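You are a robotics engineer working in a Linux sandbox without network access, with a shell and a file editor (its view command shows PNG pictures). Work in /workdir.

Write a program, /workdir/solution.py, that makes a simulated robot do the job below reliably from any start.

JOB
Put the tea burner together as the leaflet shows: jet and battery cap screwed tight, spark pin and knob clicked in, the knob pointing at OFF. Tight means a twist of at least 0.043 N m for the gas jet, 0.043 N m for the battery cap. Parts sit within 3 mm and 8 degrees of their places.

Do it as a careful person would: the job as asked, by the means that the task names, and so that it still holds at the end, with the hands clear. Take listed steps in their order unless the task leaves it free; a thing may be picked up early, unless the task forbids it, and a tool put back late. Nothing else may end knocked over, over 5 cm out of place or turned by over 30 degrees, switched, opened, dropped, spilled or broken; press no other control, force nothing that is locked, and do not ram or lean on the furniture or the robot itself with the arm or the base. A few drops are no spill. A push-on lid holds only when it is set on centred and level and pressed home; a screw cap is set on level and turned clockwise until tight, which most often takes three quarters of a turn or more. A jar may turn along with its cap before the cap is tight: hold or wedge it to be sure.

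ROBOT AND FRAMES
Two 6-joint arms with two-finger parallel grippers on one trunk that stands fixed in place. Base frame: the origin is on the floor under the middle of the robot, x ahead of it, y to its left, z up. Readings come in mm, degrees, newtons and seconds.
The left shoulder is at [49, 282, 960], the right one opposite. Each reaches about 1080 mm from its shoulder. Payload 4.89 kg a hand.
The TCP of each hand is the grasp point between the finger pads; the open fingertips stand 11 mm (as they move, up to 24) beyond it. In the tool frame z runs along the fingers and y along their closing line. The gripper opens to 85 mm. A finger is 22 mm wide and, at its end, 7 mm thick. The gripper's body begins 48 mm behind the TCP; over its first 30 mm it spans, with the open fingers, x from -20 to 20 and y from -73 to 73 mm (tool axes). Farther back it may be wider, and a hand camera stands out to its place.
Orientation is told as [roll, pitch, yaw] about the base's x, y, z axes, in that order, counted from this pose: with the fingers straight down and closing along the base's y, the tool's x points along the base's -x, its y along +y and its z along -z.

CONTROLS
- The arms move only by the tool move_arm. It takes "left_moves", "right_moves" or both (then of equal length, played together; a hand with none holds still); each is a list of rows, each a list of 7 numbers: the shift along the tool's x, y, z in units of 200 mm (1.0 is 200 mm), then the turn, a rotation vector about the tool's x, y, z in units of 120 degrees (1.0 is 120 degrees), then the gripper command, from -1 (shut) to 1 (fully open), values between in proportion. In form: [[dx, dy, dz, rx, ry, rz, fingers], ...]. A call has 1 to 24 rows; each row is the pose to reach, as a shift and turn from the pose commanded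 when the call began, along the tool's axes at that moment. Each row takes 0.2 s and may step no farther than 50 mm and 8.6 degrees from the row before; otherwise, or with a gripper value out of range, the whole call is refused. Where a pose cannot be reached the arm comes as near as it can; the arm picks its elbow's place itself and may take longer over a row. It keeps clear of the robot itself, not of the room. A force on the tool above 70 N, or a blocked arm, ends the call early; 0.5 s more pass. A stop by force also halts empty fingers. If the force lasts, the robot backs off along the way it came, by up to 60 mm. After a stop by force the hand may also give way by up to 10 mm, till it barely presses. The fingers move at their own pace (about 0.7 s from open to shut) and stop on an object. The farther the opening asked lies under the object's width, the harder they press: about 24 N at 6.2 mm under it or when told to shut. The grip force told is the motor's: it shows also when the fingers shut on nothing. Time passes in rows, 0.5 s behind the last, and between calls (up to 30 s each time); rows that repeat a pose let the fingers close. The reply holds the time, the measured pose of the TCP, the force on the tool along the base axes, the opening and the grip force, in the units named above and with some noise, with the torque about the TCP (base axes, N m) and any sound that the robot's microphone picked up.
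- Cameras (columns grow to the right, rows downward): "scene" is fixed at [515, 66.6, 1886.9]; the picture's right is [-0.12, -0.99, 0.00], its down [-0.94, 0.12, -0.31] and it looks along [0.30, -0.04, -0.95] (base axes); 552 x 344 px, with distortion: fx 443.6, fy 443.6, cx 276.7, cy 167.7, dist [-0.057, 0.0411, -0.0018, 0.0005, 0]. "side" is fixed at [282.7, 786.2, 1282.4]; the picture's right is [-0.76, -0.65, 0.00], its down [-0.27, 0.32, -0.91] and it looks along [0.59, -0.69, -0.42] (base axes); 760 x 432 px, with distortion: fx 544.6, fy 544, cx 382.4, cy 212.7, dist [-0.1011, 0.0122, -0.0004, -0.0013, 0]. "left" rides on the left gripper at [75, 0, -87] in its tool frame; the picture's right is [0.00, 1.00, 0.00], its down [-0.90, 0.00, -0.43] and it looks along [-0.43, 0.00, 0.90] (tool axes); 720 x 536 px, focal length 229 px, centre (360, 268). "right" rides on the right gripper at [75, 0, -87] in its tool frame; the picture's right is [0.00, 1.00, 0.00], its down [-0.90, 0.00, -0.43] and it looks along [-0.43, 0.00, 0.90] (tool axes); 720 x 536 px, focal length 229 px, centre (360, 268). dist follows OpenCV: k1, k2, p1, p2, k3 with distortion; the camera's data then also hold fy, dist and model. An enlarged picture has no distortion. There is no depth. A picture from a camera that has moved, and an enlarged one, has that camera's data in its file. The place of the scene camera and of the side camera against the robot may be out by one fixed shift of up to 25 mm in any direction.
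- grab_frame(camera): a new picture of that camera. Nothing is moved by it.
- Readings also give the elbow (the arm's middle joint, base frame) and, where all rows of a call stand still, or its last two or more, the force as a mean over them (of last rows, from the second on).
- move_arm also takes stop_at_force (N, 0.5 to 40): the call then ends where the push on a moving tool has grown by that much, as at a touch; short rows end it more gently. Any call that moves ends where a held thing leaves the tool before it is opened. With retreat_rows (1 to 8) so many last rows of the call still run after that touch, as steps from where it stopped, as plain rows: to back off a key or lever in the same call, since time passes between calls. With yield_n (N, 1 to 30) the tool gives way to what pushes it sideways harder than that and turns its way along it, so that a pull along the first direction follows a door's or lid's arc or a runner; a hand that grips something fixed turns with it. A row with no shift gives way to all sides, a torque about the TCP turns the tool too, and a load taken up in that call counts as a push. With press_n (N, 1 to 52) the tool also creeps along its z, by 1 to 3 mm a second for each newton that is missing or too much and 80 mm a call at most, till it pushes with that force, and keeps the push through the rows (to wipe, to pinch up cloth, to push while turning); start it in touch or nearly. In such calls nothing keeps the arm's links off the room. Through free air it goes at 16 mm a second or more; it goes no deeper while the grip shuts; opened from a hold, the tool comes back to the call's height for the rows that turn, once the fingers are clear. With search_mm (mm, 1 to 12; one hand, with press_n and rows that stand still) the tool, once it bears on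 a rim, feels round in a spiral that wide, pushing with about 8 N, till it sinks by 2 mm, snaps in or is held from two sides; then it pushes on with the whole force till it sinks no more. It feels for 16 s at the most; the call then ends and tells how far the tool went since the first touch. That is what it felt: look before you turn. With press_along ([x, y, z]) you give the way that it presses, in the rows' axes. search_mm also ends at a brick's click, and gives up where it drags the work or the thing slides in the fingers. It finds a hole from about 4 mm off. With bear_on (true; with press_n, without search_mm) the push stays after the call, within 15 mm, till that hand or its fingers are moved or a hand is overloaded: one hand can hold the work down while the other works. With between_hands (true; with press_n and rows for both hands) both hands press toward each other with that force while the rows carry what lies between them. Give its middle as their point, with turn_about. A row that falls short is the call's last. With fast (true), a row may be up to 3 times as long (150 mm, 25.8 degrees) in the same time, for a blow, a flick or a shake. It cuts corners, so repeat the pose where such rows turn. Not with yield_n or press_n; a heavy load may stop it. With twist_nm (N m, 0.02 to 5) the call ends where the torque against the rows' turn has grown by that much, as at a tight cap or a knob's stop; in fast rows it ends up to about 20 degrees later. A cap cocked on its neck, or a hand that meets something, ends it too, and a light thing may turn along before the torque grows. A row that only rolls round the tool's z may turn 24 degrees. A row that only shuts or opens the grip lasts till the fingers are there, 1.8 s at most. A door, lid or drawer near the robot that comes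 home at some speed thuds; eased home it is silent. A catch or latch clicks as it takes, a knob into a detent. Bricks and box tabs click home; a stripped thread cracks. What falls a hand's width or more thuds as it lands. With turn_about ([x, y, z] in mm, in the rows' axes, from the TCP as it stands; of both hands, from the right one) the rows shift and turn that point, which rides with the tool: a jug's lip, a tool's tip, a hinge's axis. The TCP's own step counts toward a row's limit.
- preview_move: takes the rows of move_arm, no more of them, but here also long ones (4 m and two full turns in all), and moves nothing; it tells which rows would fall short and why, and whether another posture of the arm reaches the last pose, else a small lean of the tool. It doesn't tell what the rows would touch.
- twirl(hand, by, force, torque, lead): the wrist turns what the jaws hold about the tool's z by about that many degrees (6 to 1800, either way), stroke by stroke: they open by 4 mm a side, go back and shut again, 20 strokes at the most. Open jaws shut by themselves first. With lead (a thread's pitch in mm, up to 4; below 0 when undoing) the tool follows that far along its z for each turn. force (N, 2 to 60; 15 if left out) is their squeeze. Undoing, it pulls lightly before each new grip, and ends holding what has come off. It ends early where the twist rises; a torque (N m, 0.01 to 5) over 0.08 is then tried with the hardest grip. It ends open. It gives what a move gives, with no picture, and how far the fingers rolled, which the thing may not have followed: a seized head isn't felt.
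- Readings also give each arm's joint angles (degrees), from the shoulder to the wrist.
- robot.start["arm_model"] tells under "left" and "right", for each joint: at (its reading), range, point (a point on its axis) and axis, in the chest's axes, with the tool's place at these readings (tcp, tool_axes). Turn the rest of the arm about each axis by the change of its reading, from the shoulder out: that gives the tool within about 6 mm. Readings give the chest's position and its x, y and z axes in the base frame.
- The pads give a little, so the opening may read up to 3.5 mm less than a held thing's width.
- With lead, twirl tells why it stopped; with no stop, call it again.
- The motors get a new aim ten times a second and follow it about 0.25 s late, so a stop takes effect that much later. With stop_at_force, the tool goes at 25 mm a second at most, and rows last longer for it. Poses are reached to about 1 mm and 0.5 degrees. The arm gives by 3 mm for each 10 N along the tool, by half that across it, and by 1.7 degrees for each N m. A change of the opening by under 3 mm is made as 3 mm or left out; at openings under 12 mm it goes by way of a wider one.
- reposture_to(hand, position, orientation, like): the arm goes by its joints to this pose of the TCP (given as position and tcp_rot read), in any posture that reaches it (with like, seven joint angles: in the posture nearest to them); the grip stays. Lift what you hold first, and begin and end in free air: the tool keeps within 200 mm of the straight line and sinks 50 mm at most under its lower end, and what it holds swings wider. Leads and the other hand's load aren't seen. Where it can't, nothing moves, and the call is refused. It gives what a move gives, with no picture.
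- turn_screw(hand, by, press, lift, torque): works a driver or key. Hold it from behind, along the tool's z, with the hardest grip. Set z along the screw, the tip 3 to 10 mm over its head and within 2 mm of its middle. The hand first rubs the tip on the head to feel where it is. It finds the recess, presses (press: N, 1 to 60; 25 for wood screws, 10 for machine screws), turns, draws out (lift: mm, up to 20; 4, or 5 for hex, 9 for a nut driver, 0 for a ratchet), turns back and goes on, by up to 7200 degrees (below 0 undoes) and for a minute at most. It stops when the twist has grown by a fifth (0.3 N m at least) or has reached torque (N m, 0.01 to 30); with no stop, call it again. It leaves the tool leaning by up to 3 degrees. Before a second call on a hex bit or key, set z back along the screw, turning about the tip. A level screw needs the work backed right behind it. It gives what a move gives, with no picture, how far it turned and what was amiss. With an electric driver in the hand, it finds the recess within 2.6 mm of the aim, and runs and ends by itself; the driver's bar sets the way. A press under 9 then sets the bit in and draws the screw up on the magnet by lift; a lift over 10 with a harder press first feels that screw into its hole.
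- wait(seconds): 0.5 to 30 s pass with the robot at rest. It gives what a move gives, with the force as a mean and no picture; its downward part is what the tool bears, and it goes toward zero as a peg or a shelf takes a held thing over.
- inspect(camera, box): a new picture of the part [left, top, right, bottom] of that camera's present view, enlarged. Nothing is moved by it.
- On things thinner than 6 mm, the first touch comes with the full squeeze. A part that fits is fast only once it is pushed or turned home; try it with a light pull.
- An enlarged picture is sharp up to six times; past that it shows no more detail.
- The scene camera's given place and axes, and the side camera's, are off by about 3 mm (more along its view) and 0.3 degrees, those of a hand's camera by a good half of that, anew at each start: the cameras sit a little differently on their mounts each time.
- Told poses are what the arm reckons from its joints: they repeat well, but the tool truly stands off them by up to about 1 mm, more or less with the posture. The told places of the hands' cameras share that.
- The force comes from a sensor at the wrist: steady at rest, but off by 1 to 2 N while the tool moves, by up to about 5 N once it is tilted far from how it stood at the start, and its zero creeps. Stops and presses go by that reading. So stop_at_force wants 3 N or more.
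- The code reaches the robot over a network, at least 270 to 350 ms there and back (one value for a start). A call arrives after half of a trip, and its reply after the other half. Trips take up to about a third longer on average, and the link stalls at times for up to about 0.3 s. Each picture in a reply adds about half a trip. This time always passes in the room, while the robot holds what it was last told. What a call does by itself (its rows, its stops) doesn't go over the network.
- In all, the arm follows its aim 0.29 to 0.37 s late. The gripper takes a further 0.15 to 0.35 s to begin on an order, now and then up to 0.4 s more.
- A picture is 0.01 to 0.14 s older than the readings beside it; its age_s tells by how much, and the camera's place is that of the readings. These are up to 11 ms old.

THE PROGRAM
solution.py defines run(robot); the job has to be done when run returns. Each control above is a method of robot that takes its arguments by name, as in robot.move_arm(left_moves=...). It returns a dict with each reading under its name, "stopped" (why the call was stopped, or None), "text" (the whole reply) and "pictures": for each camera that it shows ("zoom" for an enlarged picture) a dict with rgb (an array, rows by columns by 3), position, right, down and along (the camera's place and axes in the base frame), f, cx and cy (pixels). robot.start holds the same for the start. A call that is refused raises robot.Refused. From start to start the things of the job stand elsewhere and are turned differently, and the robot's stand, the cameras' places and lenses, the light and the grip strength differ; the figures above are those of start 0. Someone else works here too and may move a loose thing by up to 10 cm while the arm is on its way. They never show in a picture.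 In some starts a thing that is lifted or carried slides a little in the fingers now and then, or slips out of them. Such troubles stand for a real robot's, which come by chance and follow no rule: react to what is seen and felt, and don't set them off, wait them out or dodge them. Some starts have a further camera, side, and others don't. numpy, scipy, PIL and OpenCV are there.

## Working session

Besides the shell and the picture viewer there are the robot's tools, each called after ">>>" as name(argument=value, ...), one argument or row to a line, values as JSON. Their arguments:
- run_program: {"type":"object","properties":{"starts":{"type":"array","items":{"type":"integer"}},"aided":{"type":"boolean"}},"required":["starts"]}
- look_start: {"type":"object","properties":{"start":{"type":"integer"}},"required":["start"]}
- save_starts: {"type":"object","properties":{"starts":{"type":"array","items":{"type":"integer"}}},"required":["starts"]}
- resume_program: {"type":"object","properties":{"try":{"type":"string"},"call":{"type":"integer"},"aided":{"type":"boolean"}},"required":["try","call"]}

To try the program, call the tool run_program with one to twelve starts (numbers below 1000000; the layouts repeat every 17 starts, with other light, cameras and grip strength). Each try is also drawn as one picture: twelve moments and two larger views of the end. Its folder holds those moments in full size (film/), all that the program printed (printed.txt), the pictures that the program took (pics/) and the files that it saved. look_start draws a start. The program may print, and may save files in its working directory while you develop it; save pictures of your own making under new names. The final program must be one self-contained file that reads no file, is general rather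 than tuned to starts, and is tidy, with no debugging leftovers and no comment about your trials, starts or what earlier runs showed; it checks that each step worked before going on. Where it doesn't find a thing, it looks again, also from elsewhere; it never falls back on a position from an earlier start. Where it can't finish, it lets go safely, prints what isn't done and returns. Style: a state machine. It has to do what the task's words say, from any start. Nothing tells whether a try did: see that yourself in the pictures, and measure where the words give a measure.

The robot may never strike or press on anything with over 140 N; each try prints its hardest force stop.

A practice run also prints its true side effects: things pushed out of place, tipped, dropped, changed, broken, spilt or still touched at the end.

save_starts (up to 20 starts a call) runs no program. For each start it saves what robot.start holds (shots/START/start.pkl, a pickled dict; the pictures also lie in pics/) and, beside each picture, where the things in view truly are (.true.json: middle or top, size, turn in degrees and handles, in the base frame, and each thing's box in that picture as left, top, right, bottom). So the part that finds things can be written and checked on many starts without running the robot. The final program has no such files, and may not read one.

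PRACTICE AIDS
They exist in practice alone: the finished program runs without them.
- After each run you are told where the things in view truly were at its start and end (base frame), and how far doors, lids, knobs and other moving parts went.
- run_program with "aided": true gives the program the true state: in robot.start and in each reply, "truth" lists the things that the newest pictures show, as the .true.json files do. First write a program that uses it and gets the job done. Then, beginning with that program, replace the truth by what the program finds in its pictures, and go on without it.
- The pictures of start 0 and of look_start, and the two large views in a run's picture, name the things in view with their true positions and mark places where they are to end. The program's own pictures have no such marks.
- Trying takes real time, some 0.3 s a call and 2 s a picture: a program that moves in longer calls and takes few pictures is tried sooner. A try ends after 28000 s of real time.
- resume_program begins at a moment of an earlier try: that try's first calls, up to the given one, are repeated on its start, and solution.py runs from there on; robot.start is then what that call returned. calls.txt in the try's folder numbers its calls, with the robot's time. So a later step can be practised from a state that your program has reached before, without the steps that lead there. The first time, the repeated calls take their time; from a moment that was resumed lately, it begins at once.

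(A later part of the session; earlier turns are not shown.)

```bash
cd /workdir/dev && cat p1_geometry.py p2_shapes.py p3_parts.py
```

```text
"""Puts the tea burner together as its leaflet shows.

Lengths are in mm, angles in degrees, and a pose is a 4 x 4 matrix in the base frame.
"""
import copy
import functools
import math
from dataclasses import dataclass, replace

import cv2
import numpy as np
from scipy.spatial.transform import Rotation

# ---------------------------------------------------------------- poses

UP = np.array([0.0, 0.0, 1.0])
FINGERS_DOWN = np.diag([-1.0, 1.0, -1.0, 1.0])
NO_POINTS = np.zeros((0, 3))


def shift(x=0.0, y=0.0, z=0.0):
    pose = np.eye(4)
    pose[:3, 3] = x, y, z
    return pose


def turn(x=0.0, y=0.0, z=0.0):
    """The pose turned by this rotation vector."""
    pose = np.eye(4)
    pose[:3, :3] = cv2.Rodrigues(np.radians([x, y, z]).astype(float))[0]
    return pose


def turn_of(pose):
    return np.degrees(Rotation.from_matrix(pose[:3, :3]).as_rotvec())


def inv(pose):
    return np.linalg.inv(pose)


def moved(pose, points):
    return np.asarray(points, float) @ pose[:3, :3].T + pose[:3, 3]


def turned_about(pose, point, rotation):
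    return shift(*point) @ rotation @ shift(*-np.asarray(point, float)) @ pose


def norm(vector):
    return float(np.linalg.norm(vector))


def unit(vectors):
    vectors = np.asarray(vectors, float)
    return vectors / (np.linalg.norm(vectors, axis=-1, keepdims=True) + 1e-12)


def wrap(angle, period=360.0):
    return (angle + period / 2) % period - period / 2


def heading(vector):
    return math.degrees(math.atan2(vector[1], vector[0]))


def angle_between(a, b):
    return math.degrees(math.acos(np.clip(unit(a) @ unit(b), -1.0, 1.0)))


def tilt_of(pose):
    return angle_between(pose[:3, 2], UP)


def swing(a, b):
    """The shortest turn that takes direction a to direction b."""
    axis = np.cross(a, b)
    if norm(axis) < 1e-9:
        axis = np.cross(a, [0.6, 0.8, 0.0])
    return turn(*unit(axis) * angle_between(a, b))


# ---------------------------------------------------------------- shapes

TABLE, BLACK, GREY, YELLOW, RED, BLUE = range(6)


class Shape:
    """A solid as surface points with their paint, sharp edges, and round walls.

    An edge point is four vectors: its place, its tangent and the normals of the faces that meet there.
    """

    def __init__(self, *pieces):
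        self.points = np.zeros((0, 3))
        self.paint = np.zeros(0, int)
        self.edges = np.zeros((0, 4, 3))
        self.walls = []
        for piece in pieces:
            self.add(piece.points, piece.paint, piece.edges, piece.walls)

    def add(self, points=(), paint=0, edges=(), walls=()):
        points = np.reshape(points, (-1, 3))
        self.points = np.vstack([self.points, points])
        self.paint = np.concatenate([self.paint, np.broadcast_to(paint, len(points))])
        self.edges = np.vstack([self.edges, np.reshape(edges, (-1, 4, 3))])
        self.walls += list(walls)
        return self

    def at(self, pose):
        walls = [(pose @ frame, a, b) for frame, a, b in self.walls]
        return Shape().add(moved(pose, self.points), self.paint, moved_edges(pose, self.edges), walls)

    def around(self, *angles):
        return Shape(*[self.at(turn(z=a)) for a in angles])

    def where(self, keep):
        on_face = keep(self.points)
        return Shape().add(self.points[on_face], self.paint[on_face], self.edges[keep(self.edges[:, 0])], self.walls)

    def outline(self, eye):
        """The edges that face the eye, with the sides of the round walls."""
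        facing = (self.edges[:, 2:] * unit(eye - self.edges[:, :1])).sum(2).max(1) > 0
        edges = [self.edges[facing]]
        for frame, (r0, z0), (r1, z1) in self.walls:
            ex, ey, ez = moved(inv(frame), eye)
            cosine = (r0 + (r1 - r0) * (ez - z0) / (z1 - z0)) / max(math.hypot(ex, ey), 1e-6)
            for side in (-1, 1) if abs(cosine) < 1 else ():
                bearing = turn(z=heading([ex, ey]) + side * math.degrees(math.acos(cosine)))
                normal = [z1 - z0, 0, r0 - r1]
                edges.append(moved_edges(frame @ bearing, edge_line([r0, 0, z0], [r1, 0, z1], normal, normal)))
        return np.vstack(edges)


def moved_edges(pose, edges):
    edges = edges @ pose[:3, :3].T
    edges[:, 0] += pose[:3, 3]
    return edges


def spaced(a, b, step):
    a, b = np.asarray(a, float), np.asarray(b, float)
    count = max(1, math.ceil(norm(b - a) / step))
    return a + np.outer((np.arange(count) + 0.5) / count, b - a)


def edge_line(a, b, *normals):
    return np.stack(np.broadcast_arrays(spaced(a, b, 0.8), unit(np.subtract(b, a)), *unit(normals)), 1)


def circle(radius, z, step):
    a = np.linspace(0, 2 * np.pi, max(8, math.ceil(2 * np.pi * radius / step)), endpoint=False)
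    return np.stack([radius * np.cos(a), radius * np.sin(a), np.full(len(a), float(z))], 1)


def lathe(paint, *profile, step=0.7):
    """A profile of (radius, height) corners turned round z; an outer wall runs upward."""
    shape = Shape()
    faces = {}
    for a, b in zip(profile, profile[1:]):
        shape.add(np.vstack([circle(r, z, step) for r, z in [a, *spaced(a, b, step), b]]), paint)
        if b[1] > a[1] + 1.5:
            shape.add(walls=[(np.eye(4), a, b)])
        for corner in (a, b):
            faces.setdefault(corner, []).append(unit([b[1] - a[1], a[0] - b[0]]))
    for (r, z), normals in faces.items():
        if r > 0:
            rim = circle(r, z, 0.8)
            outward = unit(rim * [1, 1, 0])
            sides = [n[0] * outward + n[1] * UP for n in (normals[0], normals[-1])]
            shape.add(edges=np.stack([rim, np.cross(UP, outward), *sides], 1))
    return shape


def prism(paint, corners, z0, z1, step=0.7, upright_edges=True):
    """A convex outline, counterclockwise, drawn up from z0 to z1."""
    shape = Shape()
    corners = np.array(corners, float)
    ends = np.roll(corners, -1, 0)
    normals = unit(np.cross(np.pad(ends - corners, ((0, 0), (0, 1))), UP))
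    spans = [spaced([a], [b], step)[:, 0] for a, b in zip(corners.min(0), corners.max(0))]
    face = np.stack(np.meshgrid(*spans), -1).reshape(-1, 2)
    heights = np.linspace(z0, z1, math.ceil((z1 - z0) / step) + 1)
    for a, b, normal, before in zip(corners, ends, normals, np.roll(normals, 1, 0)):
        face = face[(face - a) @ normal[:2] <= 0]
        side = np.vstack([a, spaced(a, b, step)])
        shape.add(np.column_stack([np.tile(side, (len(heights), 1)), np.repeat(heights, len(side))]), paint)
        shape.add(edges=edge_line((*a, z0), (*b, z0), normal, -UP))
        shape.add(edges=edge_line((*a, z1), (*b, z1), normal, UP))
        if upright_edges:
            shape.add(edges=edge_line((*a, z0), (*a, z1), normal, before))
    for z in (z0, z1):
        shape.add(np.column_stack([face, np.full(len(face), float(z))]), paint)
    return shape


def box(paint, x0, x1, y0, y1, z0, z1, step=0.7):
    return prism(paint, [(x0, y0), (x1, y0), (x1, y1), (x0, y1)], z0, z1, step)


def hexagon(across_flats):
    return [moved(turn(z=a), [across_flats / math.sqrt(3), 0, 0])[:2] for a in range(30, 390, 60)]


def rounded(x0, x1, y0, y1, radius):
    middles = [(x1 - radius, y1 - radius), (x0 + radius, y1 - radius),
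               (x0 + radius, y0 + radius), (x1 - radius, y0 + radius)]
    return [moved(shift(*m) @ turn(z=90 * k + a), [radius, 0, 0])[:2]
            for k, m in enumerate(middles) for a in (0, 30, 60, 90)]


# ---------------------------------------------------------------- the things of the job
# Each shape stands on z = 0. The body's origin is under its burner, and x points to its back.

DECK = 70.0
PIN_SOCKET = (36.0, 0.0)
VALVE = (-133.0, -60.0)
BATTERY_TUBE = (-133.0, 65.0)
DIAGONALS = (45, 135, 225, 315)

BODY = Shape(
    prism(GREY, rounded(-169.3, 100.7, -115, 115, 12.5), 8, DECK, 1.4, upright_edges=False),
    lathe(YELLOW, (6, 0), (6, 27), (0, 27)).at(shift(100, -70, 32) @ turn(y=90)),
    Shape(
        lathe(GREY, (15.9, 0), (15.9, 2.2), (15.1, 3), (9, 3)),
        lathe(YELLOW, (9, 3), (9, 12.2), (8.2, 13), (2.8, 13), (2.8, 16.5), (2, 18.3), (0, 18.3)),
        lathe(BLACK, (6.5, 0.6), (6.5, 8.3), (3.2, 8.3), (2.3, 7.4)).at(shift(*PIN_SOCKET)),
        lathe(GREY, (7.8, 0), (7.8, 4.8), (5.3, 4.9), (4.4, 4)).at(shift(78)).around(*DIAGONALS),
        lathe(GREY, (8, 0), (8, 7.3), (7.1, 8.3), (3, 8.3)).at(shift(*VALVE)),
        lathe(YELLOW, (3, 8.3), (3, 19), (2.1, 20.2), (0, 20.2)).at(shift(*VALVE)),
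        lathe(BLACK, (10.5, 0), (10.5, 12), (8.8, 12), (7.8, 11), (7.8, 0)).at(shift(*BATTERY_TUBE)),
    ).at(shift(z=DECK)))

SHAPES = {
    'body': BODY,
    'gas jet': Shape(prism(YELLOW, hexagon(14.2), 0, 10), prism(YELLOW, hexagon(9.6), 10, 11.5).where(lambda p: p[:, 2] > 11.4)),
    'drip ring': Shape(
        lathe(GREY, (53, 0), (63.5, 5.5), (65.5, 16), (63.2, 16), (61.3, 8), (52.4, 2.4), (16.8, 2.4))
        .where(lambda p: np.hypot(p[:, 0] - PIN_SOCKET[0], p[:, 1]) > 7.3),
        lathe(GREY, (7.3, 2.4), (7.2, 2.4)).at(shift(*PIN_SOCKET))),
    'spark pin': Shape(
        lathe(GREY, (0, 0), (1.75, 0), (1.75, 7), (5, 7), (5, 32), (4, 33), (1, 33), (1, 39), (0, 39))),
    'burner cup': lathe(GREY, (9.5, 0), (15, 0), (15, 11.5), (29, 22), (29, 33), (26, 33), (25, 32), (25, 25), (9.5, 25), (9.5, 0)),
    'flame ring': lathe(YELLOW, (18, 0), (24.4, 0), (24.4, 6), (29, 6), (29, 16), (19, 16), (18, 15), (18, 0)),
    'burner cap': lathe(BLACK, (0, 0), (17.2, 0), (17.2, 6), (27, 6), (27, 11), (0, 12)),
    'pan support': Shape(
        lathe(BLACK, (74.5, 9), (81.5, 9), (81.5, 16), (74.5, 16), (74.5, 9)),
        Shape(lathe(BLACK, (0, 0), (3.3, 0), (3.3, 9)).at(shift(78)), box(BLACK, 73, 83, -2.5, 2.5, 16, 52),
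              box(BLACK, 37.5, 83, -2.5, 2.5, 52, 64)).around(*DIAGONALS)),
    'trivet': Shape(
        lathe(GREY, (45, 7), (52, 7), (52, 13), (45, 13), (45, 7)),
        box(GREY, 15.5, 51, -2.3, 2.3, 11, 21).around(0, 90, 180, 270),
        Shape(box(GREY, 45, 52, 3.5, 8, 0, 7), box(GREY, 45, 52, -8, -3.5, 0, 7)).around(*DIAGONALS)),
    'knob collar': lathe(RED, (8.5, 0), (24, 0), (24, 8), (9.3, 8), (8.5, 7), (8.5, 0)),
    'gas knob': Shape(lathe(BLACK, (0, 0), (19, 0), (19, 8), (0, 8)), box(BLACK, -18.5, 18.5, -5.6, 5.6, 8, 25),
                      box(GREY, 3, 17, -1.5, 1.5, 25.9, 26)),
    'battery': Shape(lathe(BLUE, (0, 0), (7.1, 0), (7.1, 34)), lathe(YELLOW, (7.1, 34), (7.1, 49), (2.7, 49)),
                     lathe(GREY, (2.7, 49), (2.7, 50), (0, 50))),
    'battery cap': lathe(BLACK, (11.5, 0), (15, 0), (15, 22), (13, 24), (0, 24)),
    'block': Shape(box(YELLOW, -50, 50, -25, 25, 0, 22).where(lambda p: np.hypot(p[:, 0] + 26, p[:, 1]) > 7.5),
                   lathe(YELLOW, (7.6, 22), (7.5, 22)).at(shift(-26)), lathe(YELLOW, (2.5, 22), (2.4, 22)).at(shift(26))),
}
```

```bash
cd /workdir/dev && cat p4_vision.py p5_arm.py
```

```text
# ---------------------------------------------------------------- fitting shapes to pictures

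class View:
    """A picture with its camera; the camera's x is right, y is down and z is along."""

    def __init__(self, picture, camera, fingers=NO_POINTS):
        self.rgb = np.ascontiguousarray(picture['rgb'])
        self.height, self.width = self.rgb.shape[:2]
        self.focal = float(picture['f'])
        self.centre = np.array([picture['cx'] - 0.5, picture['cy'] - 0.5])
        if camera is None: #DBG
            camera = np.eye(4); camera[:3, :3] = np.array([picture['right'], picture['down'], picture['along']], float).T; camera[:3, 3] = picture['position'] #DBG
        self.axes, self.eye = camera[:3, :3].T, camera[:3, 3]
        self.tone = np.log(cv2.GaussianBlur(self.rgb.astype(np.float32), (0, 0), 0.8) + 20)
        self.fingers = fingers
        self.cell, self.screen = 1.0, 1e6

    def project(self, points):
        """Pixels and depths of points."""
        local = (points - self.eye) @ self.axes.T
        depth = np.maximum(local[..., 2], 1.0)
        return self.centre + self.focal * local[..., :2] / depth[..., None], depth

    def inside(self, pixels, margin=0):
        return np.all((pixels >= margin) & (pixels <= [self.width - 1 - margin, self.height - 1 - margin]), -1)

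    def depth_map(self, cloud, fatten):
        pixels, depth = self.project(cloud)
        keep = self.inside(pixels) & (depth > 1)
        columns, rows = (pixels[keep] / self.cell).astype(int).T
        nearest = np.full((int(self.height / self.cell) + 1, int(self.width / self.cell) + 1), 1e6, np.float32)
        np.minimum.at(nearest, (rows, columns), depth[keep].astype(np.float32))
        return cv2.erode(nearest, np.ones((2 * fatten + 1,) * 2, np.uint8))

    def toward(self, pose, past=()):
        """This view, made ready to look at a thing that the fingers and the clouds may hide."""
        view = copy.copy(self)
        view.cell = float(np.clip(self.focal / self.project(pose[:3, 3])[1], 1.0, 20.0))
        view.screen = np.minimum(view.depth_map(self.fingers, 2), view.depth_map(np.vstack([NO_POINTS, *past]), 1))
        return view

    def shows(self, points, solid):
        """Which points are in the picture, and hidden neither by the solid nor by anything else."""
        pixels, depth = self.project(points)
        nearest = np.minimum(self.depth_map(solid, 0), self.screen)
        columns, rows = np.clip((pixels / self.cell).astype(int), 0, np.subtract(nearest.shape[::-1], 1)).T
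        return self.inside(pixels, 4) & (depth < nearest[rows, columns] + 1.5)

    def visible_edges(self, shape, pose):
        edges = moved_edges(pose, shape.outline(moved(inv(pose), self.eye)))
        edges = edges[np.abs((unit(edges[:, 0] - self.eye) * edges[:, 1]).sum(1)) < 0.95]
        return edges[self.shows(edges[:, 0] + 1.2 * unit(edges[:, 2] + edges[:, 3]), moved(pose, shape.points))]


class EdgeScan:
    """The strength of the picture's edges along the normal of each visible model edge."""

    def __init__(self, view, edges, pivot, motions, reach):
        points, tangents = edges[:, 0], edges[:, 1]
        pixels, depth = view.project(points)
        along = (view.project(points + 0.1 * tangents)[0] - pixels) * 10
        normals = unit(along)[:, ::-1] * [1, -1]
        self.scale = view.focal / np.median(depth)
        self.step = max(0.5, self.scale / 8)
        self.half = int(reach * self.scale / self.step) + 8
        self.offsets = np.arange(-self.half, self.half + 1) * self.step
        grid = (pixels[:, None] + self.offsets[None, :, None] * normals[:, None]).astype(np.float32)
        tone = cv2.remap(view.tone, grid[..., 0], grid[..., 1], cv2.INTER_LINEAR, borderMode=cv2.BORDER_REPLICATE)
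        lag = max(1, round(1.0 / self.step))
        slope = np.linalg.norm(np.roll(tone, -lag, 1) - np.roll(tone, lag, 1), axis=2)
        slope[:, :lag] = slope[:, -lag:] = 0
        side = 3 * lag
        ridge = np.maximum(slope - 0.5 * np.minimum(np.roll(slope, side, 1), np.roll(slope, -side, 1)), 0)
        self.strength = (ridge ** 2 / (ridge ** 2 + 0.15 ** 2)).astype(np.float32)
        peak = (slope > np.roll(slope, 1, 1)) & (slope >= np.roll(slope, -1, 1))
        before, after = np.roll(slope, 1, 1), np.roll(slope, -1, 1)
        self.peak_weight = self.strength * peak
        self.peak_at = self.offsets + self.step * peak * (after - before) / (2 * np.maximum(2 * slope - before - after, 1e-6))
        velocity = [m[:3] + np.cross(np.radians(m[3:]), points - pivot) for m in motions]
        self.gain = np.stack([((view.project(points + 0.05 * v)[0] - pixels) * normals).sum(1) * 20 for v in velocity], 1)

    def scores(self, trials, blur):
        """Mean edge strength for each row of trial motions."""
        width = 2 * int(blur * self.scale / self.step) + 1
        strength = cv2.blur(cv2.dilate(self.peak_weight, np.ones((1, width), np.uint8)), (width, 1))
        at = np.clip(np.rint(trials @ self.gain.T / self.step).astype(int) + self.half, 0, 2 * self.half)
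        return strength[np.arange(len(strength)), at].mean(1)

    def pull(self, motion, softness):
        """For each edge point, how firmly and to what offset the picture draws it."""
        sigma = max(softness * self.scale, 0.6)
        weight = self.peak_weight * np.exp(-0.5 * ((self.peak_at - (self.gain @ motion)[:, None]) / sigma) ** 2)
        total = weight.sum(1)
        return total / (total + 0.15) / sigma ** 2, (weight * self.peak_at).sum(1) / (total + 1e-9), total


def motions_of(frame=np.eye(4), **spreads):
    """Free motions along (x, y, z) and about (a, b, c) a frame's axes, each as long as its expected size."""
    rows = np.zeros((len(spreads), 6))
    for row, (name, spread) in zip(rows, spreads.items()):
        k = 'xyzabc'.index(name)
        row[k // 3 * 3:k // 3 * 3 + 3] = frame[:3, k % 3] * spread
    return rows


def fit_shape(view, shape, pose, motions, search=0, pivot=None, most=700):
    """Moves a shape by the free motions till its edges lie on the picture's.

    The first `search` motions are tried over their whole range before all are refined.
    Returns the pose and the share of the visible edges that the picture bears out.
    """
    pivot = moved(pose, shape.points.mean(0)) if pivot is None else pivot
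    radius = np.linalg.norm(moved(pose, shape.edges[:, 0]) - pivot, axis=1).mean()
    travel = np.linalg.norm(motions[:, :3], axis=1) + np.radians(np.linalg.norm(motions[:, 3:], axis=1)) * radius
    total = np.zeros(len(motions))

    def posed(amounts):
        motion = amounts @ motions
        return shift(*motion[:3]) @ turned_about(pose, pivot, turn(*motion[3:]))

    def scan(reach):
        seen = view.visible_edges(shape, posed(total))
        if len(seen) < 20:
            return None
        seen = seen[np.linspace(0, len(seen) - 1, min(most, len(seen))).astype(int)]
        return EdgeScan(view, seen, pivot + (total @ motions)[:3], motions, reach)

    span = 1.0
    while search and span * travel[:search].max() > 0.8:
        edges = scan(span * norm(travel[:search]))
        if edges is None:
            return pose, 0.0
        count = {1: 12, 2: 12, 3: 7}.get(search, 3)
        grain = max(span * travel[:search].max() / count, 0.4)
        axes = [np.linspace(-span, span, 2 * math.ceil(span * t / grain) + 1) for t in travel[:search]]
        trials = np.stack(np.meshgrid(*axes), -1).reshape(-1, search)
        trials = np.pad(trials, ((0, 0), (0, len(motions) - search)))
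        score = edges.scores(trials, grain * 0.6) - 0.01 * ((trials + total) ** 2).sum(1)
        total += trials[score.argmax()]
        span *= 0.35 if grain > 0.4 else 0.0
    for softness in ((0.8, 0.5), (0.35, 0.25)):
        edges = scan(3.0)
        if edges is None:
            return pose, 0.0
        step = np.zeros(len(motions))
        for soft in np.repeat(softness, 8):
            weight, target, found = edges.pull(step, soft)
            weight = weight * min(1.0, 40 / len(weight))
            normal = edges.gain.T @ (edges.gain * weight[:, None]) + np.eye(len(motions))
            step = np.linalg.solve(normal, edges.gain.T @ (weight * target) - total)
        total += step
    return posed(total), float(np.minimum(edges.pull(step, 0.4)[2], 1).mean())


# ---------------------------------------------------------------- the gripper and the arm

WIDE_OPEN = 85.0
SHUT = 0.0
PAD = 11.0
CRUISE = 80.0


def tip_reach(opening):
    """How far the fingertips stand beyond the TCP."""
    return math.sqrt(57.5 ** 2 - (opening / 2 - 5.65) ** 2) - 32.8


def lattice(x0, x1, y0, y1, z0, z1, step):
    """Points on the faces of a box."""
    spans = [np.linspace(a, b, math.ceil(abs(b - a) / step) + 1) for a, b in ((x0, x1), (y0, y1), (z0, z1))]
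    points = np.stack(np.meshgrid(*spans), -1).reshape(-1, 3)
    return points[np.any((points == [x0, y0, z0]) | (points == [x1, y1, z1]), axis=1)]


@functools.lru_cache(64)
def gripper_points(opening, step):
    """The gripper in the tool frame; the farther from the tips, the coarser."""
    inner, tip = opening / 2, tip_reach(opening)
    finger = np.vstack([
        lattice(-PAD, PAD, inner, inner + 7, tip - 37, tip, step),
        lattice(-7.5, 7.5, inner + 7, inner + 13.5, tip - 25, tip - 7, step * 1.5),
        lattice(-7.5, 7.5, inner + 7, inner + 16, tip - 40, tip - 25, step * 1.5),
        lattice(-19, 19, inner, inner + 19, tip - 55, tip - 36, step * 2),
        lattice(-19, 19, inner / 2, inner + 30, tip - 70, tip - 48, step * 2)])
    return np.vstack([finger, finger * [1, -1, 1], lattice(-20, 20, -70, 70, -95, -48, step * 3)])


HOUSING = np.vstack([
    *[circle(40, z, 20) for z in range(-95, -300, -30)],
    lattice(-55, -37, -18, 18, -120, -80, 18), lattice(58, 98, -17, 17, -120, -81, 12)])


def pad_edges(opening):
    """The edges of the finger pads that the hand's own camera sees."""
    inner, tip = opening / 2, tip_reach(opening) - 0.5
    lines = [((PAD, inner + y, tip - 35), (PAD, inner + y, tip - 5)) for y in (1.7, 6.8)] + [
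        ((PAD, inner + 1.7, tip - 37), (PAD, inner + 6.8, tip - 37)),
        ((10, inner, tip - 1.3), (10, inner + 6.8, tip - 1.3)),
        ((-7, inner, tip), (7, inner, tip)),
        ((-PAD, inner, tip - 35), (-PAD, inner, tip - 5))]
    edges = np.vstack([edge_line(*np.multiply(line, [1, side, 1]), -UP, -UP) for line in lines for side in (-1, 1)])
    return Shape().add(edges[:, 0], GREY, edges)


def rows_between(a, b, length=45.0, angle=8.0):
    """How many rows it takes from pose a to pose b."""
    return max(norm(b[:3, 3] - a[:3, 3]) / length, norm(turn_of(inv(a) @ b)) / angle)


def between(a, b, share):
    pose = a @ turn(*turn_of(inv(a) @ b) * share)
    pose[:3, 3] = a[:3, 3] + share * (b[:3, 3] - a[:3, 3])
    return pose


def paced(path, length=45.0, angle=8.0):
    """Evenly spaced rows along a path of poses, without its first."""
    marks = np.cumsum([0.0] + [rows_between(a, b, length, angle) + 1e-9 for a, b in zip(path, path[1:])])
    at = np.interp(np.linspace(0, marks[-1], math.ceil(marks[-1]) + 1)[1:], marks, range(len(path)))
    first = np.minimum(at.astype(int), len(path) - 2)
    return [between(path[k], path[k + 1], t - k) for k, t in zip(first, at)]


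def raised(pose, height):
    return shift(z=height) @ pose


class Readings:
    """The robot, with the newest of each of its readings."""

    def __init__(self, robot):
        self.robot = robot
        self.latest = dict(robot.start)
        self.heard = ''

    def call(self, control, **arguments):
        reply = getattr(self.robot, control)(**arguments)
        self.latest.update(reply)
        self.heard += str(reply.get('heard', ''))
        debug.called(control, arguments, reply) #DBG
        return reply


class Hand:
    """One arm with its gripper and its camera."""

    ARM, WRIST, TOOL, SIDESTEP = 817.0, 100.0, 242.0, 134.0

    def __init__(self, readings, name):
        self.readings, self.name = readings, name
        self.base = np.add(readings.latest['chest position'], readings.latest['arm_model'][name]['point'][0])
        self.side = math.copysign(1.0, self.base[1])
        self.asked = WIDE_OPEN
        picture = readings.latest['pictures'][name]
        camera = shift(*picture['position'])
        camera[:3, :3] = np.transpose([picture['right'], picture['down'], picture['along']])
        self.mount = inv(self.pose) @ camera
        self.lens = View(picture, camera)
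        self.calibrate(self.lens.toward(self.pose))

    def calibrate(self, view):
        """Finds where the camera truly sits from how it sees the finger pads."""
        seen, score = fit_shape(view, pad_edges(self.opening), self.pose, motions_of(self.pose, x=5, y=5, z=6), search=3)
        if score > 0.45:
            self.mount = inv(seen) @ self.pose @ self.mount
        debug.say('calibrated', self.name, self.mount[:3, 3], score) #DBG

    def reading(self, key):
        return self.readings.latest[f'{self.name}_{key}']

    @property
    def pose(self):
        roll, pitch, yaw = self.reading('tcp_rot')
        return shift(*self.reading('position')) @ turn(z=yaw) @ turn(y=pitch) @ turn(x=roll) @ FINGERS_DOWN

    @property
    def opening(self):
        return float(self.reading('grip_width'))

    @property
    def force(self):
        return np.array(self.reading('wrist_force'), float)

    def bearing(self, points):
        """The heading of the arm's plane, in radians, with the wrist at these points."""
        x, y = np.moveaxis(points[..., :2] - self.base[:2], -1, 0)
        return np.arctan2(y, x) + self.side * np.arcsin(self.SIDESTEP / np.maximum(np.hypot(x, y), 200))

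    def posture(self, poses):
        """For tool poses: the reach to spare, the last joint's angle, and the places of the wrist's joints."""
        x, z = poses[..., :3, 0], poses[..., :3, 2]
        third = poses[..., :3, 3] - self.TOOL * z
        bearing = self.bearing(third)
        across = np.stack([-np.sin(bearing), np.cos(bearing), 0 * bearing], -1)
        link = unit(np.cross(z, across))
        second = third - self.WRIST * link
        first = second + self.side * self.SIDESTEP * across
        roll = np.degrees(np.arctan2((np.cross(x, link) * z).sum(-1), -(link * x).sum(-1)))
        return self.ARM - np.linalg.norm(first - self.base, axis=-1), roll, np.stack([first, second, third], -2)

    def within_reach(self, pose, spare=6.0):
        """The pose, drawn toward the shoulder as far as need be."""
        short = max(spare - self.posture(pose)[0], 0.0)
        return shift(*unit((self.base - pose[:3, 3]) * [1, 1, 0]) * short * 1.1) @ pose

    def blend(self, start, goal):
        """Poses from start to goal that turn the way the last joint allows."""
        leans, yaws = [], []
        for pose in (start, goal):
            lean = swing(-UP, pose[:3, 2])
            _, roll, wrist = self.posture(pose)
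            nearest = math.degrees(self.bearing(wrist[2])) - roll
            leans.append(turn_of(lean))
            yaws.append(nearest + wrap(heading(-(inv(lean) @ pose)[:3, 0]) - nearest))
        count = 2 + math.ceil(max(rows_between(start, goal, 15, 5), abs(yaws[1] - yaws[0]) / 8))
        return [shift(*place) @ turn(*lean) @ turn(z=yaw) @ FINGERS_DOWN for place, lean, yaw in zip(
            np.linspace(start[:3, 3], goal[:3, 3], count), np.linspace(*leans, count), np.linspace(*yaws, count))]

    def rows(self, poses):
        """The arguments of a move through these poses."""
        fingers, rows = float(np.clip(2 * self.asked / WIDE_OPEN - 1, -1, 1)), []
        for step in inv(self.pose) @ np.array(poses):
            rows.append([*map(float, step[:3, 3] / 200), *map(float, turn_of(step) / 120), fingers])
        return {f'{self.name}_moves': rows}

    def can_follow(self, poses):
        """Whether the arm could run through these poses without falling short."""
        some = [poses[k] for k in np.unique(np.linspace(0, len(poses) - 1, 24).round().astype(int))]
        try:
            return 'fall short' not in self.readings.call('preview_move', **self.rows(some))['text']
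        except self.readings.robot.Refused as refusal:
            debug.say('REFUSED', refusal) #DBG
            return True

    def play(self, poses, opening=None, **options):
        """Runs the tool through the poses, a row for each. Returns whether it was stopped or fell short."""
        self.asked = self.asked if opening is None else opening
        pace = (140, 24) if options.get('fast') else (49, 8.5)
        while len(poses):
            poses = paced([self.pose, poses[0]], *pace) + list(poses[1:])
            count = next((k for k, pose in enumerate(poses[:24]) if norm(turn_of(inv(self.pose) @ pose)) > 165), 24)
            now, poses = poses[:count], poses[count:]
            if self.readings.call('move_arm', **self.rows(now), **options)['stopped'] or rows_between(self.pose, now[-1], 10, 6) > 1:
                return True
        return False

    def go(self, *goals, opening=None, **options):
        return self.play(paced([self.pose, *goals]), opening, **options)

    def set_fingers(self, opening):
        self.play([self.pose], opening)

    def rise(self, height):
        return self.go(self.within_reach(raised(self.pose, height), 2))

    def push(self, rise, force):
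        """Moves slowly up or down till the load has grown by the force. Returns whether it did."""
        return self.play(paced([self.pose, raised(self.pose, rise)], max(1.5, abs(rise) / 23)), stop_at_force=force)

    def feel_round(self):
        """Bears lightly straight down, feeling for the way in."""
        self.play([self.pose] * 3, press_n=8, search_mm=4, press_along=[float(k) for k in -self.pose[2, :3]])

    def route(self, start, goal, relief, load=NO_POINTS, fast=False):
        """Rows that rise, cross over everything in the way, and come straight down on the goal."""
        bulk = np.vstack([gripper_points(round(self.opening), 4), gripper_points(round(self.asked), 4), HOUSING, load])
        path = self.blend(start, goal)
        for _ in range(2):
            path = [path[0], *map(self.within_reach, path[1:-1]), path[-1]]
            poses = np.array(path)
            from_ends = np.min([np.linalg.norm((poses - end)[:, :2, 3], axis=1) for end in (start, goal)], 0)
            heights = poses[:, 2, 3]
            clearance = heights + (poses[:, 2, :3] @ bulk.T).min(1) - relief.table
            lifts = np.maximum(relief.overlap(poses, bulk, ROOMY) + 14, np.minimum(2 * from_ends, CRUISE) - clearance).clip(0)
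            path = [raised(pose, lift) for pose, lift in zip(path, arch(heights + lifts) - heights)]
        pace = (70, 15) if fast else (45, 8)
        rise, descent = ([*paced(ends, *pace)] if rows_between(*ends) > 0.02 else []
                         for ends in ([start, path[0]], [path[-1], goal]))
        across = paced(path, *pace)
        return rise + rise[-1:] + across + across[-1:] + descent + descent[-1:]

    def travel(self, goal, relief, load=NO_POINTS, opening=None):
        """Goes to a pose over everything in the way. Returns whether it was stopped."""
        fast = len(load) == 0
        self.asked = self.asked if opening is None else opening
        return self.play(self.route(self.pose, goal, relief, load, fast), **({'fast': True} if fast else {}))

    def look(self, points=None, margin=8.0):
        """A picture from this hand, enlarged round the points."""
        camera = self.pose @ self.mount
        frame = np.array([self.lens.width, self.lens.height], float)
        middle, size = frame / 2, frame
        if points is not None:
            local = moved(inv(camera), points)
            depth = np.maximum(local[:, 2:], 20)
            low, high = (np.clip(extreme(frame / 2 + self.lens.focal * (local[:, :2] + sign * margin) / depth, 0), 0, frame)
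                         for extreme, sign in ((np.min, -1), (np.max, 1)))
            size = frame * max(((high - low) / frame).max(), 1 / 6)
            middle = np.clip((low + high) / 2, size / 2, frame - size / 2)
        corners = [int(round(edge)) for edge in (*middle - size / 2, *middle + size / 2)]
        picture = self.readings.call('inspect', camera=self.name, box=corners)['pictures']['zoom']
        view = View(picture, camera, moved(self.pose, gripper_points(round(self.opening), 1.2)))
        debug.looked(self, view) #DBG
        return view


def arch(heights):
    """The lowest curve over the heights that never sags."""
    heights = np.array(heights, float)
    for a in range(len(heights)):
        for b in range(a + 2, len(heights)):
            heights[a:b + 1] = np.maximum(heights[a:b + 1], np.linspace(heights[a], heights[b], b - a + 1))
    return heights
```

```bash
cd /workdir/dev && cat p6_plan.py p7_survey.py
```

```text
# ---------------------------------------------------------------- the parts and their grips

ROUND = tuple(range(0, 360, 15))
SIXTHS = tuple(range(0, 360, 60))
QUARTERS = (0, 90, 180, 270)
BOTH_WAYS = (0, 180)
LEANS = (0, 6, -6, 12, -12, 18, -18, 25, -25, 33, -33)
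STEEP_LEANS = (0, 18, -18, 36, -36, 45, -45, 54, -54)


@dataclass
class Grip:
    """A way to hold a part: the tool's pose in the part's frame, and the openings on it and round it."""
    tool: np.ndarray
    width: float
    opening: float
    cost: float


def pinches(point, width, floor, yaws=(0,), leans=LEANS, roll=0.0, cost=0.0, rest=np.eye(4)):
    """Grips whose pads meet the part round a point, and reach down to the floor's height.

    They are laid out for the part resting as `rest` has it, at yaw 0 closing along y.
    """
    grips = []
    for lean in leans:
        sine, cosine = abs(math.sin(math.radians(lean))), math.cos(math.radians(lean))
        depth = point[2] - floor
        behind = depth * sine / cosine
        ahead = min(depth * cosine / max(sine, 1e-6), 2 * PAD / cosine - behind)
        corner = shift(x=(ahead - behind) / 2, z=-depth)
        pad = corner @ turn(y=abs(lean)) @ shift(x=-PAD, z=tip_reach(width)) @ FINGERS_DOWN
        pad = turn(z=180) @ pad @ turn(z=180) if lean < 0 else pad
        for yaw in yaws:
            tool = inv(rest) @ shift(*point) @ turn(z=yaw) @ turn(x=roll) @ pad
            grips += [Grip(tool, width, min(width + gap, WIDE_OPEN), cost + extra) for gap, extra in ((16, 0), (8, 1.5))]
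    return grips


def about_axis(grips, angles):
    return [Grip(turn(z=a) @ g.tool, g.width, g.opening, g.cost) for a in angles for g in grips]


def lying(radius, length):
    """The pose of a rod lying along x with its middle over the origin."""
    return shift(z=radius) @ turn(y=90) @ shift(z=-length / 2)


def on_deck(x, y, z):
    return shift(x, y, DECK + z)


@dataclass
class Part:
    """One step of the leaflet."""
    name: str
    seat: np.ndarray            # its pose on the body
    entry: float                # how far over its seat it begins to go in
    symmetry: tuple             # the turns about its axis that leave it alike
    grips: list
    mate: str = 'body'          # what it is aimed by
    proud: float = 0.0          # how far over its seat it stays till it is clicked or screwed home
    pitch: float = 0.0          # of its thread, if it has one
    rests: tuple = (np.eye(4),)  # how it may lie on the table

    @property
    def shape(self):
        return SHAPES[self.name]


PIN_LYING, BATTERY_LYING = lying(5, 39), lying(7.1, 50)
PIN_IN_BLOCK = shift(26, 0, 15)
PARTS = {part.name: part for part in (
    Part('gas jet', on_deck(0, 0, 13), 5.5, SIXTHS, pinches((0, 0, 6), 14.2, 1.8, yaws=(90,)), proud=3.5, pitch=1.0),
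    Part('drip ring', on_deck(0, 0, 0), 9, (0,),
         about_axis(pinches((0, 63.6, 12), 4.8, 7.5, roll=-9) + pinches((0, 63.6, 12), 4.8, 7.5, (180,), roll=9), ROUND)),
    Part('spark pin', on_deck(*PIN_SOCKET, 1.3), 7.5, ROUND,
         pinches((0, 0, 26), 10, 17)
         + pinches((3, 0, 5), 10, 1, BOTH_WAYS, STEEP_LEANS, rest=PIN_LYING)
         + [grip for x in (-15, 15) for grip in pinches((x, 0, 5), 10, 1, BOTH_WAYS, (0,), cost=1.5, rest=PIN_LYING)]
         + [grip for y in (0, -6, 6) for grip in pinches((0, y, 5), 39, 1, (90, 270), (0,), cost=3, rest=PIN_LYING)],
         proud=7.0, rests=(PIN_LYING,)),
    Part('burner cup', on_deck(0, 0, 3), 11, ROUND, pinches((0, 0, 27), 58, 20)),
    Part('flame ring', on_deck(0, 0, 30), 7, ROUND, pinches((0, 0, 11.5), 58, 7.2), 'burner cup'),
    Part('burner cap', on_deck(0, 0, 40), 7, ROUND, pinches((0, 0, 9), 54, 7.0), 'flame ring'),
    Part('pan support', on_deck(0, 0, 0.5), 5, QUARTERS,
         about_axis(pinches((0, 60.2, 59), 45.5, 54, BOTH_WAYS) + pinches((72, 0, 54), 5, 40, BOTH_WAYS, cost=3), (45,))),
    Part('trivet', on_deck(0, 0, 57.5), 8, QUARTERS, pinches((29, 0, 16), 4.6, 10, BOTH_WAYS), 'pan support'),
    Part('knob collar', on_deck(*VALVE, 0), 9, ROUND, pinches((0, 0, 5), 48, 1.5)),
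    Part('gas knob', on_deck(*VALVE, 8.5), 12, (0,),
         pinches((0, 0, 19), 11.5, 13, BOTH_WAYS) + pinches((0, 0, 5), 38, 1.5, ROUND, LEANS[::2] + (-40, -47), cost=2), proud=2.0),
    Part('battery', on_deck(*BATTERY_TUBE, -28), 40, ROUND,
         pinches((0, 0, 45.5), 14.2, 41.7) + pinches((17, 0, 7.1), 14.2, 2.5, BOTH_WAYS, STEEP_LEANS, rest=BATTERY_LYING),
         rests=(np.eye(4), BATTERY_LYING)),
    Part('battery cap', on_deck(*BATTERY_TUBE, 4), 10, ROUND, pinches((0, 0, 16), 30, 10), proud=4.0, pitch=2.0),
)}
BLOCK = Part('block', np.eye(4), 0, (0,), [grip for x in (0, -20, 20) for grip in pinches((x, 0, 17), 50, 12.5, BOTH_WAYS, cost=abs(x) / 20)])


# ---------------------------------------------------------------- planning a carry

TIGHT, SNUG, EASY, ROOMY, WRIST_ROOM = 1.5, 4.5, 10.5, 19.5, 60.0
STEEPEST = 58.0
REGRIP_COST = 8.0


class Relief:
    """The height of whatever stands on the table, cell by cell."""

    CELL, CORNER, SIZE = 1.5, np.array([350.0, -900.0]), np.array([700, 1200])

    def __init__(self, table, clouds):
        self.table = table
        self.heights = np.full(self.SIZE, table, np.float32)
        self.grown = {}
        for cloud in clouds:
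            np.maximum.at(self.heights, self.cells(cloud), cloud[:, 2].astype(np.float32))

    def cells(self, points):
        at = np.clip(((points[..., :2] - self.CORNER) / self.CELL).astype(int), 0, self.SIZE - 1)
        return at[..., 0], at[..., 1]

    def under(self, points, margin):
        """The greatest height within the margin round each point."""
        if margin not in self.grown:
            width = 2 * round(margin / self.CELL) + 1
            form = cv2.MORPH_ELLIPSE if margin < ROOMY else cv2.MORPH_RECT
            self.grown[margin] = cv2.dilate(self.heights, cv2.getStructuringElement(form, (width, width)))
        return self.grown[margin][self.cells(points)]

    def overlap(self, poses, points, margin):
        """For each pose, how far it must rise for the points that ride with it to be clear."""
        world = points @ np.swapaxes(poses[..., :3, :3], -1, -2) + poses[..., None, :3, 3]
        return (self.under(world, margin) - world[..., 2]).max(-1)

    def room(self, points):
        """How far each point is from the nearest thing."""
        bare = (self.heights < self.table + 1).astype(np.uint8)
        return cv2.distanceTransform(bare, cv2.DIST_L2, 5)[self.cells(points)] * self.CELL


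def strain(hand, poses, grip, relief):
    """How awkward each tool pose is for the hand, and infinite where it can't be had."""
    spare, roll, wrist = hand.posture(poses)
    tilt = np.degrees(np.arccos(np.clip(-poses[:, 2, 2], -1, 1)))
    cost = np.where((spare > 8) & (np.abs(roll) < 163) & (tilt < STEEPEST), (roll / 130) ** 2 + (tilt / 20) ** 2, np.inf)
    cost[(relief.under(wrist, WRIST_ROOM) + WRIST_ROOM > wrist[..., 2]).any(1)] = np.inf
    cost += np.maximum(-hand.side * wrist[:, 2, 1] - 100, 0) / 60
    left = np.flatnonzero(np.isfinite(cost))
    if len(left):
        poses = poses[left]
        fingers = np.vstack([gripper_points(round(grip.opening), 4), gripper_points(round(grip.width), 4)])
        lifted = poses.copy()
        lifted[:, 2, 3] += np.maximum(relief.overlap(poses, np.vstack([fingers, HOUSING]), ROOMY) + 14, 45)
        spare = hand.posture(lifted)[0]
        hits = (relief.overlap(poses, fingers, TIGHT) > -0.3) | (relief.overlap(poses, HOUSING, EASY) > -5)
        cost[left] += (np.where(hits | (spare < 3), np.inf, np.maximum(25 - spare, 0) / 12)
                       + 2.5 * (relief.overlap(poses, fingers, SNUG) > 0) + 0.8 * (relief.overlap(poses, fingers, EASY) > 0)
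                       + 1.5 * (relief.overlap(poses, HOUSING, ROOMY) > -15))
    return cost


def best_turn(hand, grip, pose, angles, relief):
    """Of a part's poses turned by these angles, the one that suits the grip best, after its cost."""
    poses = np.array([pose @ turn(z=a) for a in angles])
    costs = strain(hand, poses @ grip.tool, grip, relief)
    return costs.min(), poses[costs.argmin()]


def best_seat(hand, grip, part, seat, relief):
    """The same at the part's seat; a part that is screwed on goes where a long stroke begins."""
    if not part.pitch:
        return best_turn(hand, grip, seat, part.symmetry, relief)
    poses = np.array([seat @ turn(z=-a) for a in ROUND])
    costs = strain(hand, poses @ grip.tool, grip, relief)
    ahead = np.array([np.roll(costs, -k) for k in range(len(ROUND))])
    length = np.isfinite(np.cumsum(ahead, 0)).sum(0)
    costs = np.where(length > 6, costs.min() + 40 / np.maximum(length, 1), np.inf)
    return costs.min(), poses[costs.argmin()]


@dataclass
class Move:
    """One carry of a thing by one hand: to its seat, or to another place on the table."""
    cost: float
    part: Part
    hand: Hand
    grip: Grip
    source: np.ndarray
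    target: np.ndarray
    final: bool


def cheapest(moves, count):
    return sorted((move for move in moves if np.isfinite(move.cost)), key=lambda move: move.cost)[:count]


def ways_to_take(hands, part, pose, relief):
    """Moves, as yet without a target, for each grip that is free on a part."""
    for hand in hands:
        for grip in part.grips:
            cost, source = best_turn(hand, grip, pose, part.symmetry, relief)
            if np.isfinite(cost):
                yield Move(cost + grip.cost, part, hand, grip, source, source, False)


def to_rest(move, rest, relief, extra=0.0):
    cost, target = best_turn(move.hand, move.grip, rest, move.part.symmetry, relief)
    return replace(move, cost=move.cost + cost + extra, target=target, final=False)


def to_seat(move, seat, relief):
    cost, target = best_seat(move.hand, move.grip, move.part, seat, relief)
    return replace(move, cost=move.cost + cost, target=target, final=True)


def from_above(move, rest):
    """Whether the move's grip could take the part as it rests."""
    return any(tilt_of(rest @ turn(z=a) @ move.grip.tool) > 180 - STEEPEST for a in move.part.symmetry)


def plan_moves(hands, part, pose, seat, relief, rests):
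    """The first carries of the easiest ways to the seat; `rests` lists poses to put the part down in."""
    picks = list(ways_to_take(hands, part, pose, relief))
    moves, picks = [to_seat(pick, seat, relief) for pick in picks], cheapest(picks, 10)
    places = cheapest((place for place in ways_to_take(hands, part, seat, relief) if rests and from_above(place, rests[0][0])), 16)
    best = min([move.cost for move in moves], default=np.inf)
    for rest, cost in rests if picks and places and best > picks[0].cost + places[0].cost + REGRIP_COST - 2 else ():
        cost += REGRIP_COST + min(to_rest(place, rest, relief).cost for place in places)
        if cost + picks[0].cost < best + 2:
            moves += [to_rest(pick, rest, relief, cost) for pick in picks]
            best = min(move.cost for move in moves)
    return cheapest(moves, 24)


# ---------------------------------------------------------------- finding things on the table

def ramp(value, none, full):
    return np.clip((value - none) / (full - none), 0, 1)


def paint_maps(view, table):
    """For each paint, how much each pixel looks like it; colours are judged against the table's."""
    tone = np.log(cv2.GaussianBlur(view.rgb.astype(np.float32), (0, 0), 0.6) + 8)
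    pixels = view.project(lattice(620, 1100, -500, 500, table, table, 10))[0]
    columns, rows = pixels[view.inside(pixels)].astype(int).T
    light, green, blue = np.moveaxis(tone - np.median(tone[rows, columns], 0), 2, 0)
    red = light - green
    yellow = green - blue - 0.2 * red
    return {
        TABLE: ramp(np.abs(red), 0.26, 0.14) * ramp(np.abs(yellow), 0.16, 0.08) * ramp(light, -1.2, -0.8),
        BLACK: ramp(light, -0.45, -0.8) * ramp(np.abs(yellow), 0.3, 0.2),
        GREY: ramp(red, -0.15, -0.3) * ramp(np.abs(yellow), 0.25, 0.12) * ramp(light, -1.1, -0.7),
        YELLOW: ramp(yellow, 0.1, 0.22),
        RED: ramp(red, 0.18, 0.35) * ramp(yellow, 0.2, 0.05),
        BLUE: ramp(yellow, -0.12, -0.3) * ramp(red, 0.2, 0.0)}


class Chart:
    """A picture of the table laid out on the floor plan, without what has been accounted for."""

    CELL, CORNER, SIZE, BORDER = 2.0, np.array([540.0, -720.0]), (350, 700), 110

    def __init__(self, view, table):
        self.view, self.table = view, table
        self.paints = paint_maps(view, table)
        self.open = np.ones((view.height, view.width), np.float32)
        self.layers = {}
        self.cover(view.fingers, 9)

    def cover(self, cloud, margin=2):
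        """Takes a thing's picture out of the search."""
        pixels, depth = self.view.project(cloud)
        columns, rows = np.rint(pixels[self.view.inside(pixels) & (depth > 1)]).astype(int).T
        mask = np.ones_like(self.open)
        mask[rows, columns] = 0
        self.open = self.open * cv2.erode(mask, np.ones((2 * margin - 1,) * 2, np.uint8))
        self.layers = {}

    def layer(self, paint, height):
        """The paint (or, for None, what is in sight at all) along the rays through a level plane."""
        if (paint, height) not in self.layers:
            corners = np.array([[0, 0], [0, 1], [1, 0], [1, 1]], np.float32) * 50 + 150
            places = np.column_stack([self.CORNER + (corners - self.BORDER) * self.CELL, np.full(4, self.table + height)])
            local = (places - self.view.eye) @ self.view.axes.T
            pixels = self.view.centre + self.view.focal * local[:, :2] / local[:, 2:]
            warp = cv2.getPerspectiveTransform(corners[:, ::-1].copy(), pixels.astype(np.float32))
            picture = self.open if paint is None else self.paints[paint] * self.open
            size = [int(n) for n in np.add(self.SIZE, 2 * self.BORDER)[::-1]]
            self.layers[paint, height] = cv2.warpPerspective(picture, warp, size, flags=cv2.INTER_LINEAR | cv2.WARP_INVERSE_MAP)
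        return self.layers[paint, height]

    def window(self, layer, offset=(0, 0)):
        i, j = np.rint(np.divide(offset, self.CELL)).astype(int) + self.BORDER
        return layer[i:i + self.SIZE[0], j:j + self.SIZE[1]]

    def match(self, stencil, yaw):
        """For each cell, how well the stencil's paint lies there with bare table on all sides."""
        inner, paint, sides, top = stencil
        score = sum(self.window(self.layer(paint, 3 * round(z / 3)), (x, y)) for x, y, z in moved(turn(z=yaw), inner))
        bare, seen = (np.maximum(self.layer(kind, 0), self.layer(kind, top)) for kind in (TABLE, None))
        for side in sides:
            offsets = moved(turn(z=yaw), side)[:, :2]
            score *= (1 + sum(self.window(bare, at) for at in offsets)) / (1 + sum(self.window(seen, at) for at in offsets))
        return score / len(inner)

    def likeness(self, shape, pose, past):
        """How far the picture bears out a shape's paints, less for a shape that is mostly hidden."""
        points = moved(pose, shape.points)
        facing, seen = (self.view.toward(pose, clouds).shows(points, points) for clouds in ((), past))
        columns, rows = np.rint(self.view.project(points[seen])[0]).astype(int).T
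        borne = sum(self.paints[paint][rows, columns][shape.paint[seen] == paint].sum() for paint in set(shape.paint))
        return float(borne / (0.7 * seen.sum() + 0.3 * max(facing.sum(), 0.3 * len(points))))


def stencil_of(shape):
    """Points inside a resting shape with their paints, points round it, and its height."""
    cell, margin = Chart.CELL, 6
    corner = shape.points[:, :2].min(0) - margin * cell
    cells = tuple(np.rint((shape.points[:, :2] - corner) / cell).astype(int).T)
    size = np.max(cells, 1) + margin + 1
    main = np.bincount(shape.paint).argmax()
    low, high = np.full(size, np.inf), np.full(size, -np.inf)
    np.minimum.at(low, cells, np.where(shape.paint == main, shape.points[:, 2], 1e3))
    np.maximum.at(high, cells, np.where(shape.paint == main, shape.points[:, 2], -1e3))
    solid = np.isfinite(low).astype(np.uint8)
    depth, gap = (cv2.distanceTransform(mask, cv2.DIST_L2, 3) for mask in (solid, 1 - solid))
    inner, outer = np.argwhere((depth > 1.2) & (high >= low)), np.argwhere((gap > 1.2) & (gap < 3.2))
    inner, outer = (np.random.default_rng(0).permutation(found)[:count] for found, count in ((inner, 70), (outer, 56)))
    heights = 0.25 * low[tuple(inner.T)] + 0.75 * high[tuple(inner.T)]
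    outer = outer[np.argsort((np.arctan2(*((outer - size / 2) / size).T) + np.pi / 4) % (2 * np.pi))]
    sides = np.array_split(np.pad(corner + outer * cell, ((0, 0), (0, 1))), 4)
    return np.column_stack([corner + inner * cell, heights]), main, sides, round(high.max())


def breadth(shape):
    return float(np.ptp(shape.points[:, :2], axis=0).max())


def is_round(points):
    """Whether these points look about as wide from every side."""
    widths = np.ptp(points[::5] @ circle(1, 0, 0.3).T, axis=0)
    return widths.max() < 1.2 * widths.min()


def settle(view, name, pose, reach, past, trust_turn=False):
    """Fits a resting thing to a picture, trying each turn of it that looks much alike from above."""
    shape, view = SHAPES[name], view.toward(pose, past)
    points = moved(pose, shape.points)
    middle = (points.min(0) + points.max(0)) / 2
    period = 360 // len(PARTS[name].symmetry) if name in PARTS and tilt_of(pose) < 45 else 360
    if period == 360 // len(ROUND):
        return fit_shape(view, shape, pose, motions_of(x=reach, y=reach), 2)
    turns = (0,) if trust_turn else range(0, period, 20) if is_round(points) else BOTH_WAYS
    spread = 4 if trust_turn else 12
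    fits = [fit_shape(view, shape, turned_about(pose, middle, turn(z=a)), motions_of(x=reach, y=reach, c=spread), 3) for a in turns]
    return max(fits, key=lambda fit: fit[1])


class Survey:
    """What pictures from high over the table show on it."""

    TALL = 320.0

    def __init__(self, views, table, earlier):
        self.charts = [Chart(view, table) for view in views]
        self.table, self.earlier = table, earlier
        self.poses, self.clouds = {}, []

    def accept(self, name, pose):
        self.poses[name] = pose
        self.clouds.append(moved(pose, SHAPES[name].points))
        for chart in self.charts:
            chart.cover(self.clouds[-1])

    def guesses(self, shape, rest):
        """The places where the colours best suit a shape that rests in this way."""
        resting = shape.at(rest)
        stencil, yaws = stencil_of(resting), [0] if is_round(resting.points) and shape is not BODY else range(0, 180, 10)
        scores = np.array([np.max([chart.match(stencil, yaw) for chart in self.charts], 0) for yaw in yaws])
        enough, apart = max(0.15, 0.55 * scores.max()), int(breadth(resting) / 2 / Chart.CELL) + 5
        for _ in range(3):
            k, i, j = np.unravel_index(scores.argmax(), scores.shape)
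            if scores[k, i, j] > enough:
                place = Chart.CORNER + Chart.CELL * np.array([i, j])
                yield float(scores[k, i, j]), shift(*place, self.table) @ turn(z=yaws[k]) @ rest
            scores[:, max(i - apart, 0):i + apart, max(j - apart, 0):j + apart] = 0

    def likeliest(self, name):
        """A thing's likeliest pose, after its score by colours and edges."""
        shape, found = SHAPES[name], [(0.0, None)]
        guesses = [guess for rest in (PARTS[name].rests if name in PARTS else [np.eye(4)]) for guess in self.guesses(shape, rest)]
        if name == 'spark pin' and 'block' in self.poses:
            guesses.append((0.8, self.poses['block'] @ PIN_IN_BLOCK))
        if name in self.earlier:
            guesses.append((0.8, self.earlier[name]))
        for match, pose in guesses:
            chart = max(self.charts, key=lambda chart: chart.likeness(shape, pose, self.clouds))
            pose, edges = settle(chart.view, name, pose, 5 + breadth(shape) / 30, self.clouds)
            found.append((match * edges * chart.likeness(shape, pose, self.clouds), pose))
        debug.say('   ', name, sorted([round(f[0], 2) for f in found[1:]])[::-1]) #DBG
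        return max(found, key=lambda entry: entry[0])

    def find(self, names):
        """Accounts for the things, the large and the plain to see first."""
        names = sorted(names, key=lambda name: -breadth(SHAPES[name]))
        for enough in (0.3, 0.17, 0.07):
            for name in names:
                if name not in self.poses:
                    score, pose = self.likeliest(name)
                    if score > enough:
                        self.accept(name, pose)

    def ground(self):
        """Spots well inside the table top, and points high over whatever else stands on it."""
        bare, seen = (np.max([chart.window(chart.layer(paint, 0)) for chart in self.charts], 0) > 0.5 for paint in (TABLE, None))
        brush = np.ones((9, 9), np.uint8)
        patches = cv2.morphologyEx(bare.astype(np.uint8), cv2.MORPH_OPEN, np.ones((21, 21), np.uint8))
        top = np.zeros_like(patches)
        if patches.any():
            cv2.fillConvexPoly(top, cv2.convexHull(cv2.findNonZero(patches)), 1)
        inland = cv2.distanceTransform(np.pad(top, 1), cv2.DIST_L2, 5)[1:-1, 1:-1] * Chart.CELL
        unknown = cv2.morphologyEx(((inland > 12) & seen & ~bare).astype(np.uint8), cv2.MORPH_OPEN, brush)
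        spots = Chart.CORNER + 10 * Chart.CELL * np.argwhere((inland > 70)[::10, ::10])
        clutter = Chart.CORNER + Chart.CELL * np.argwhere(unknown)
        return spots, np.column_stack([clutter, np.full(len(clutter), self.table + self.TALL)])
```

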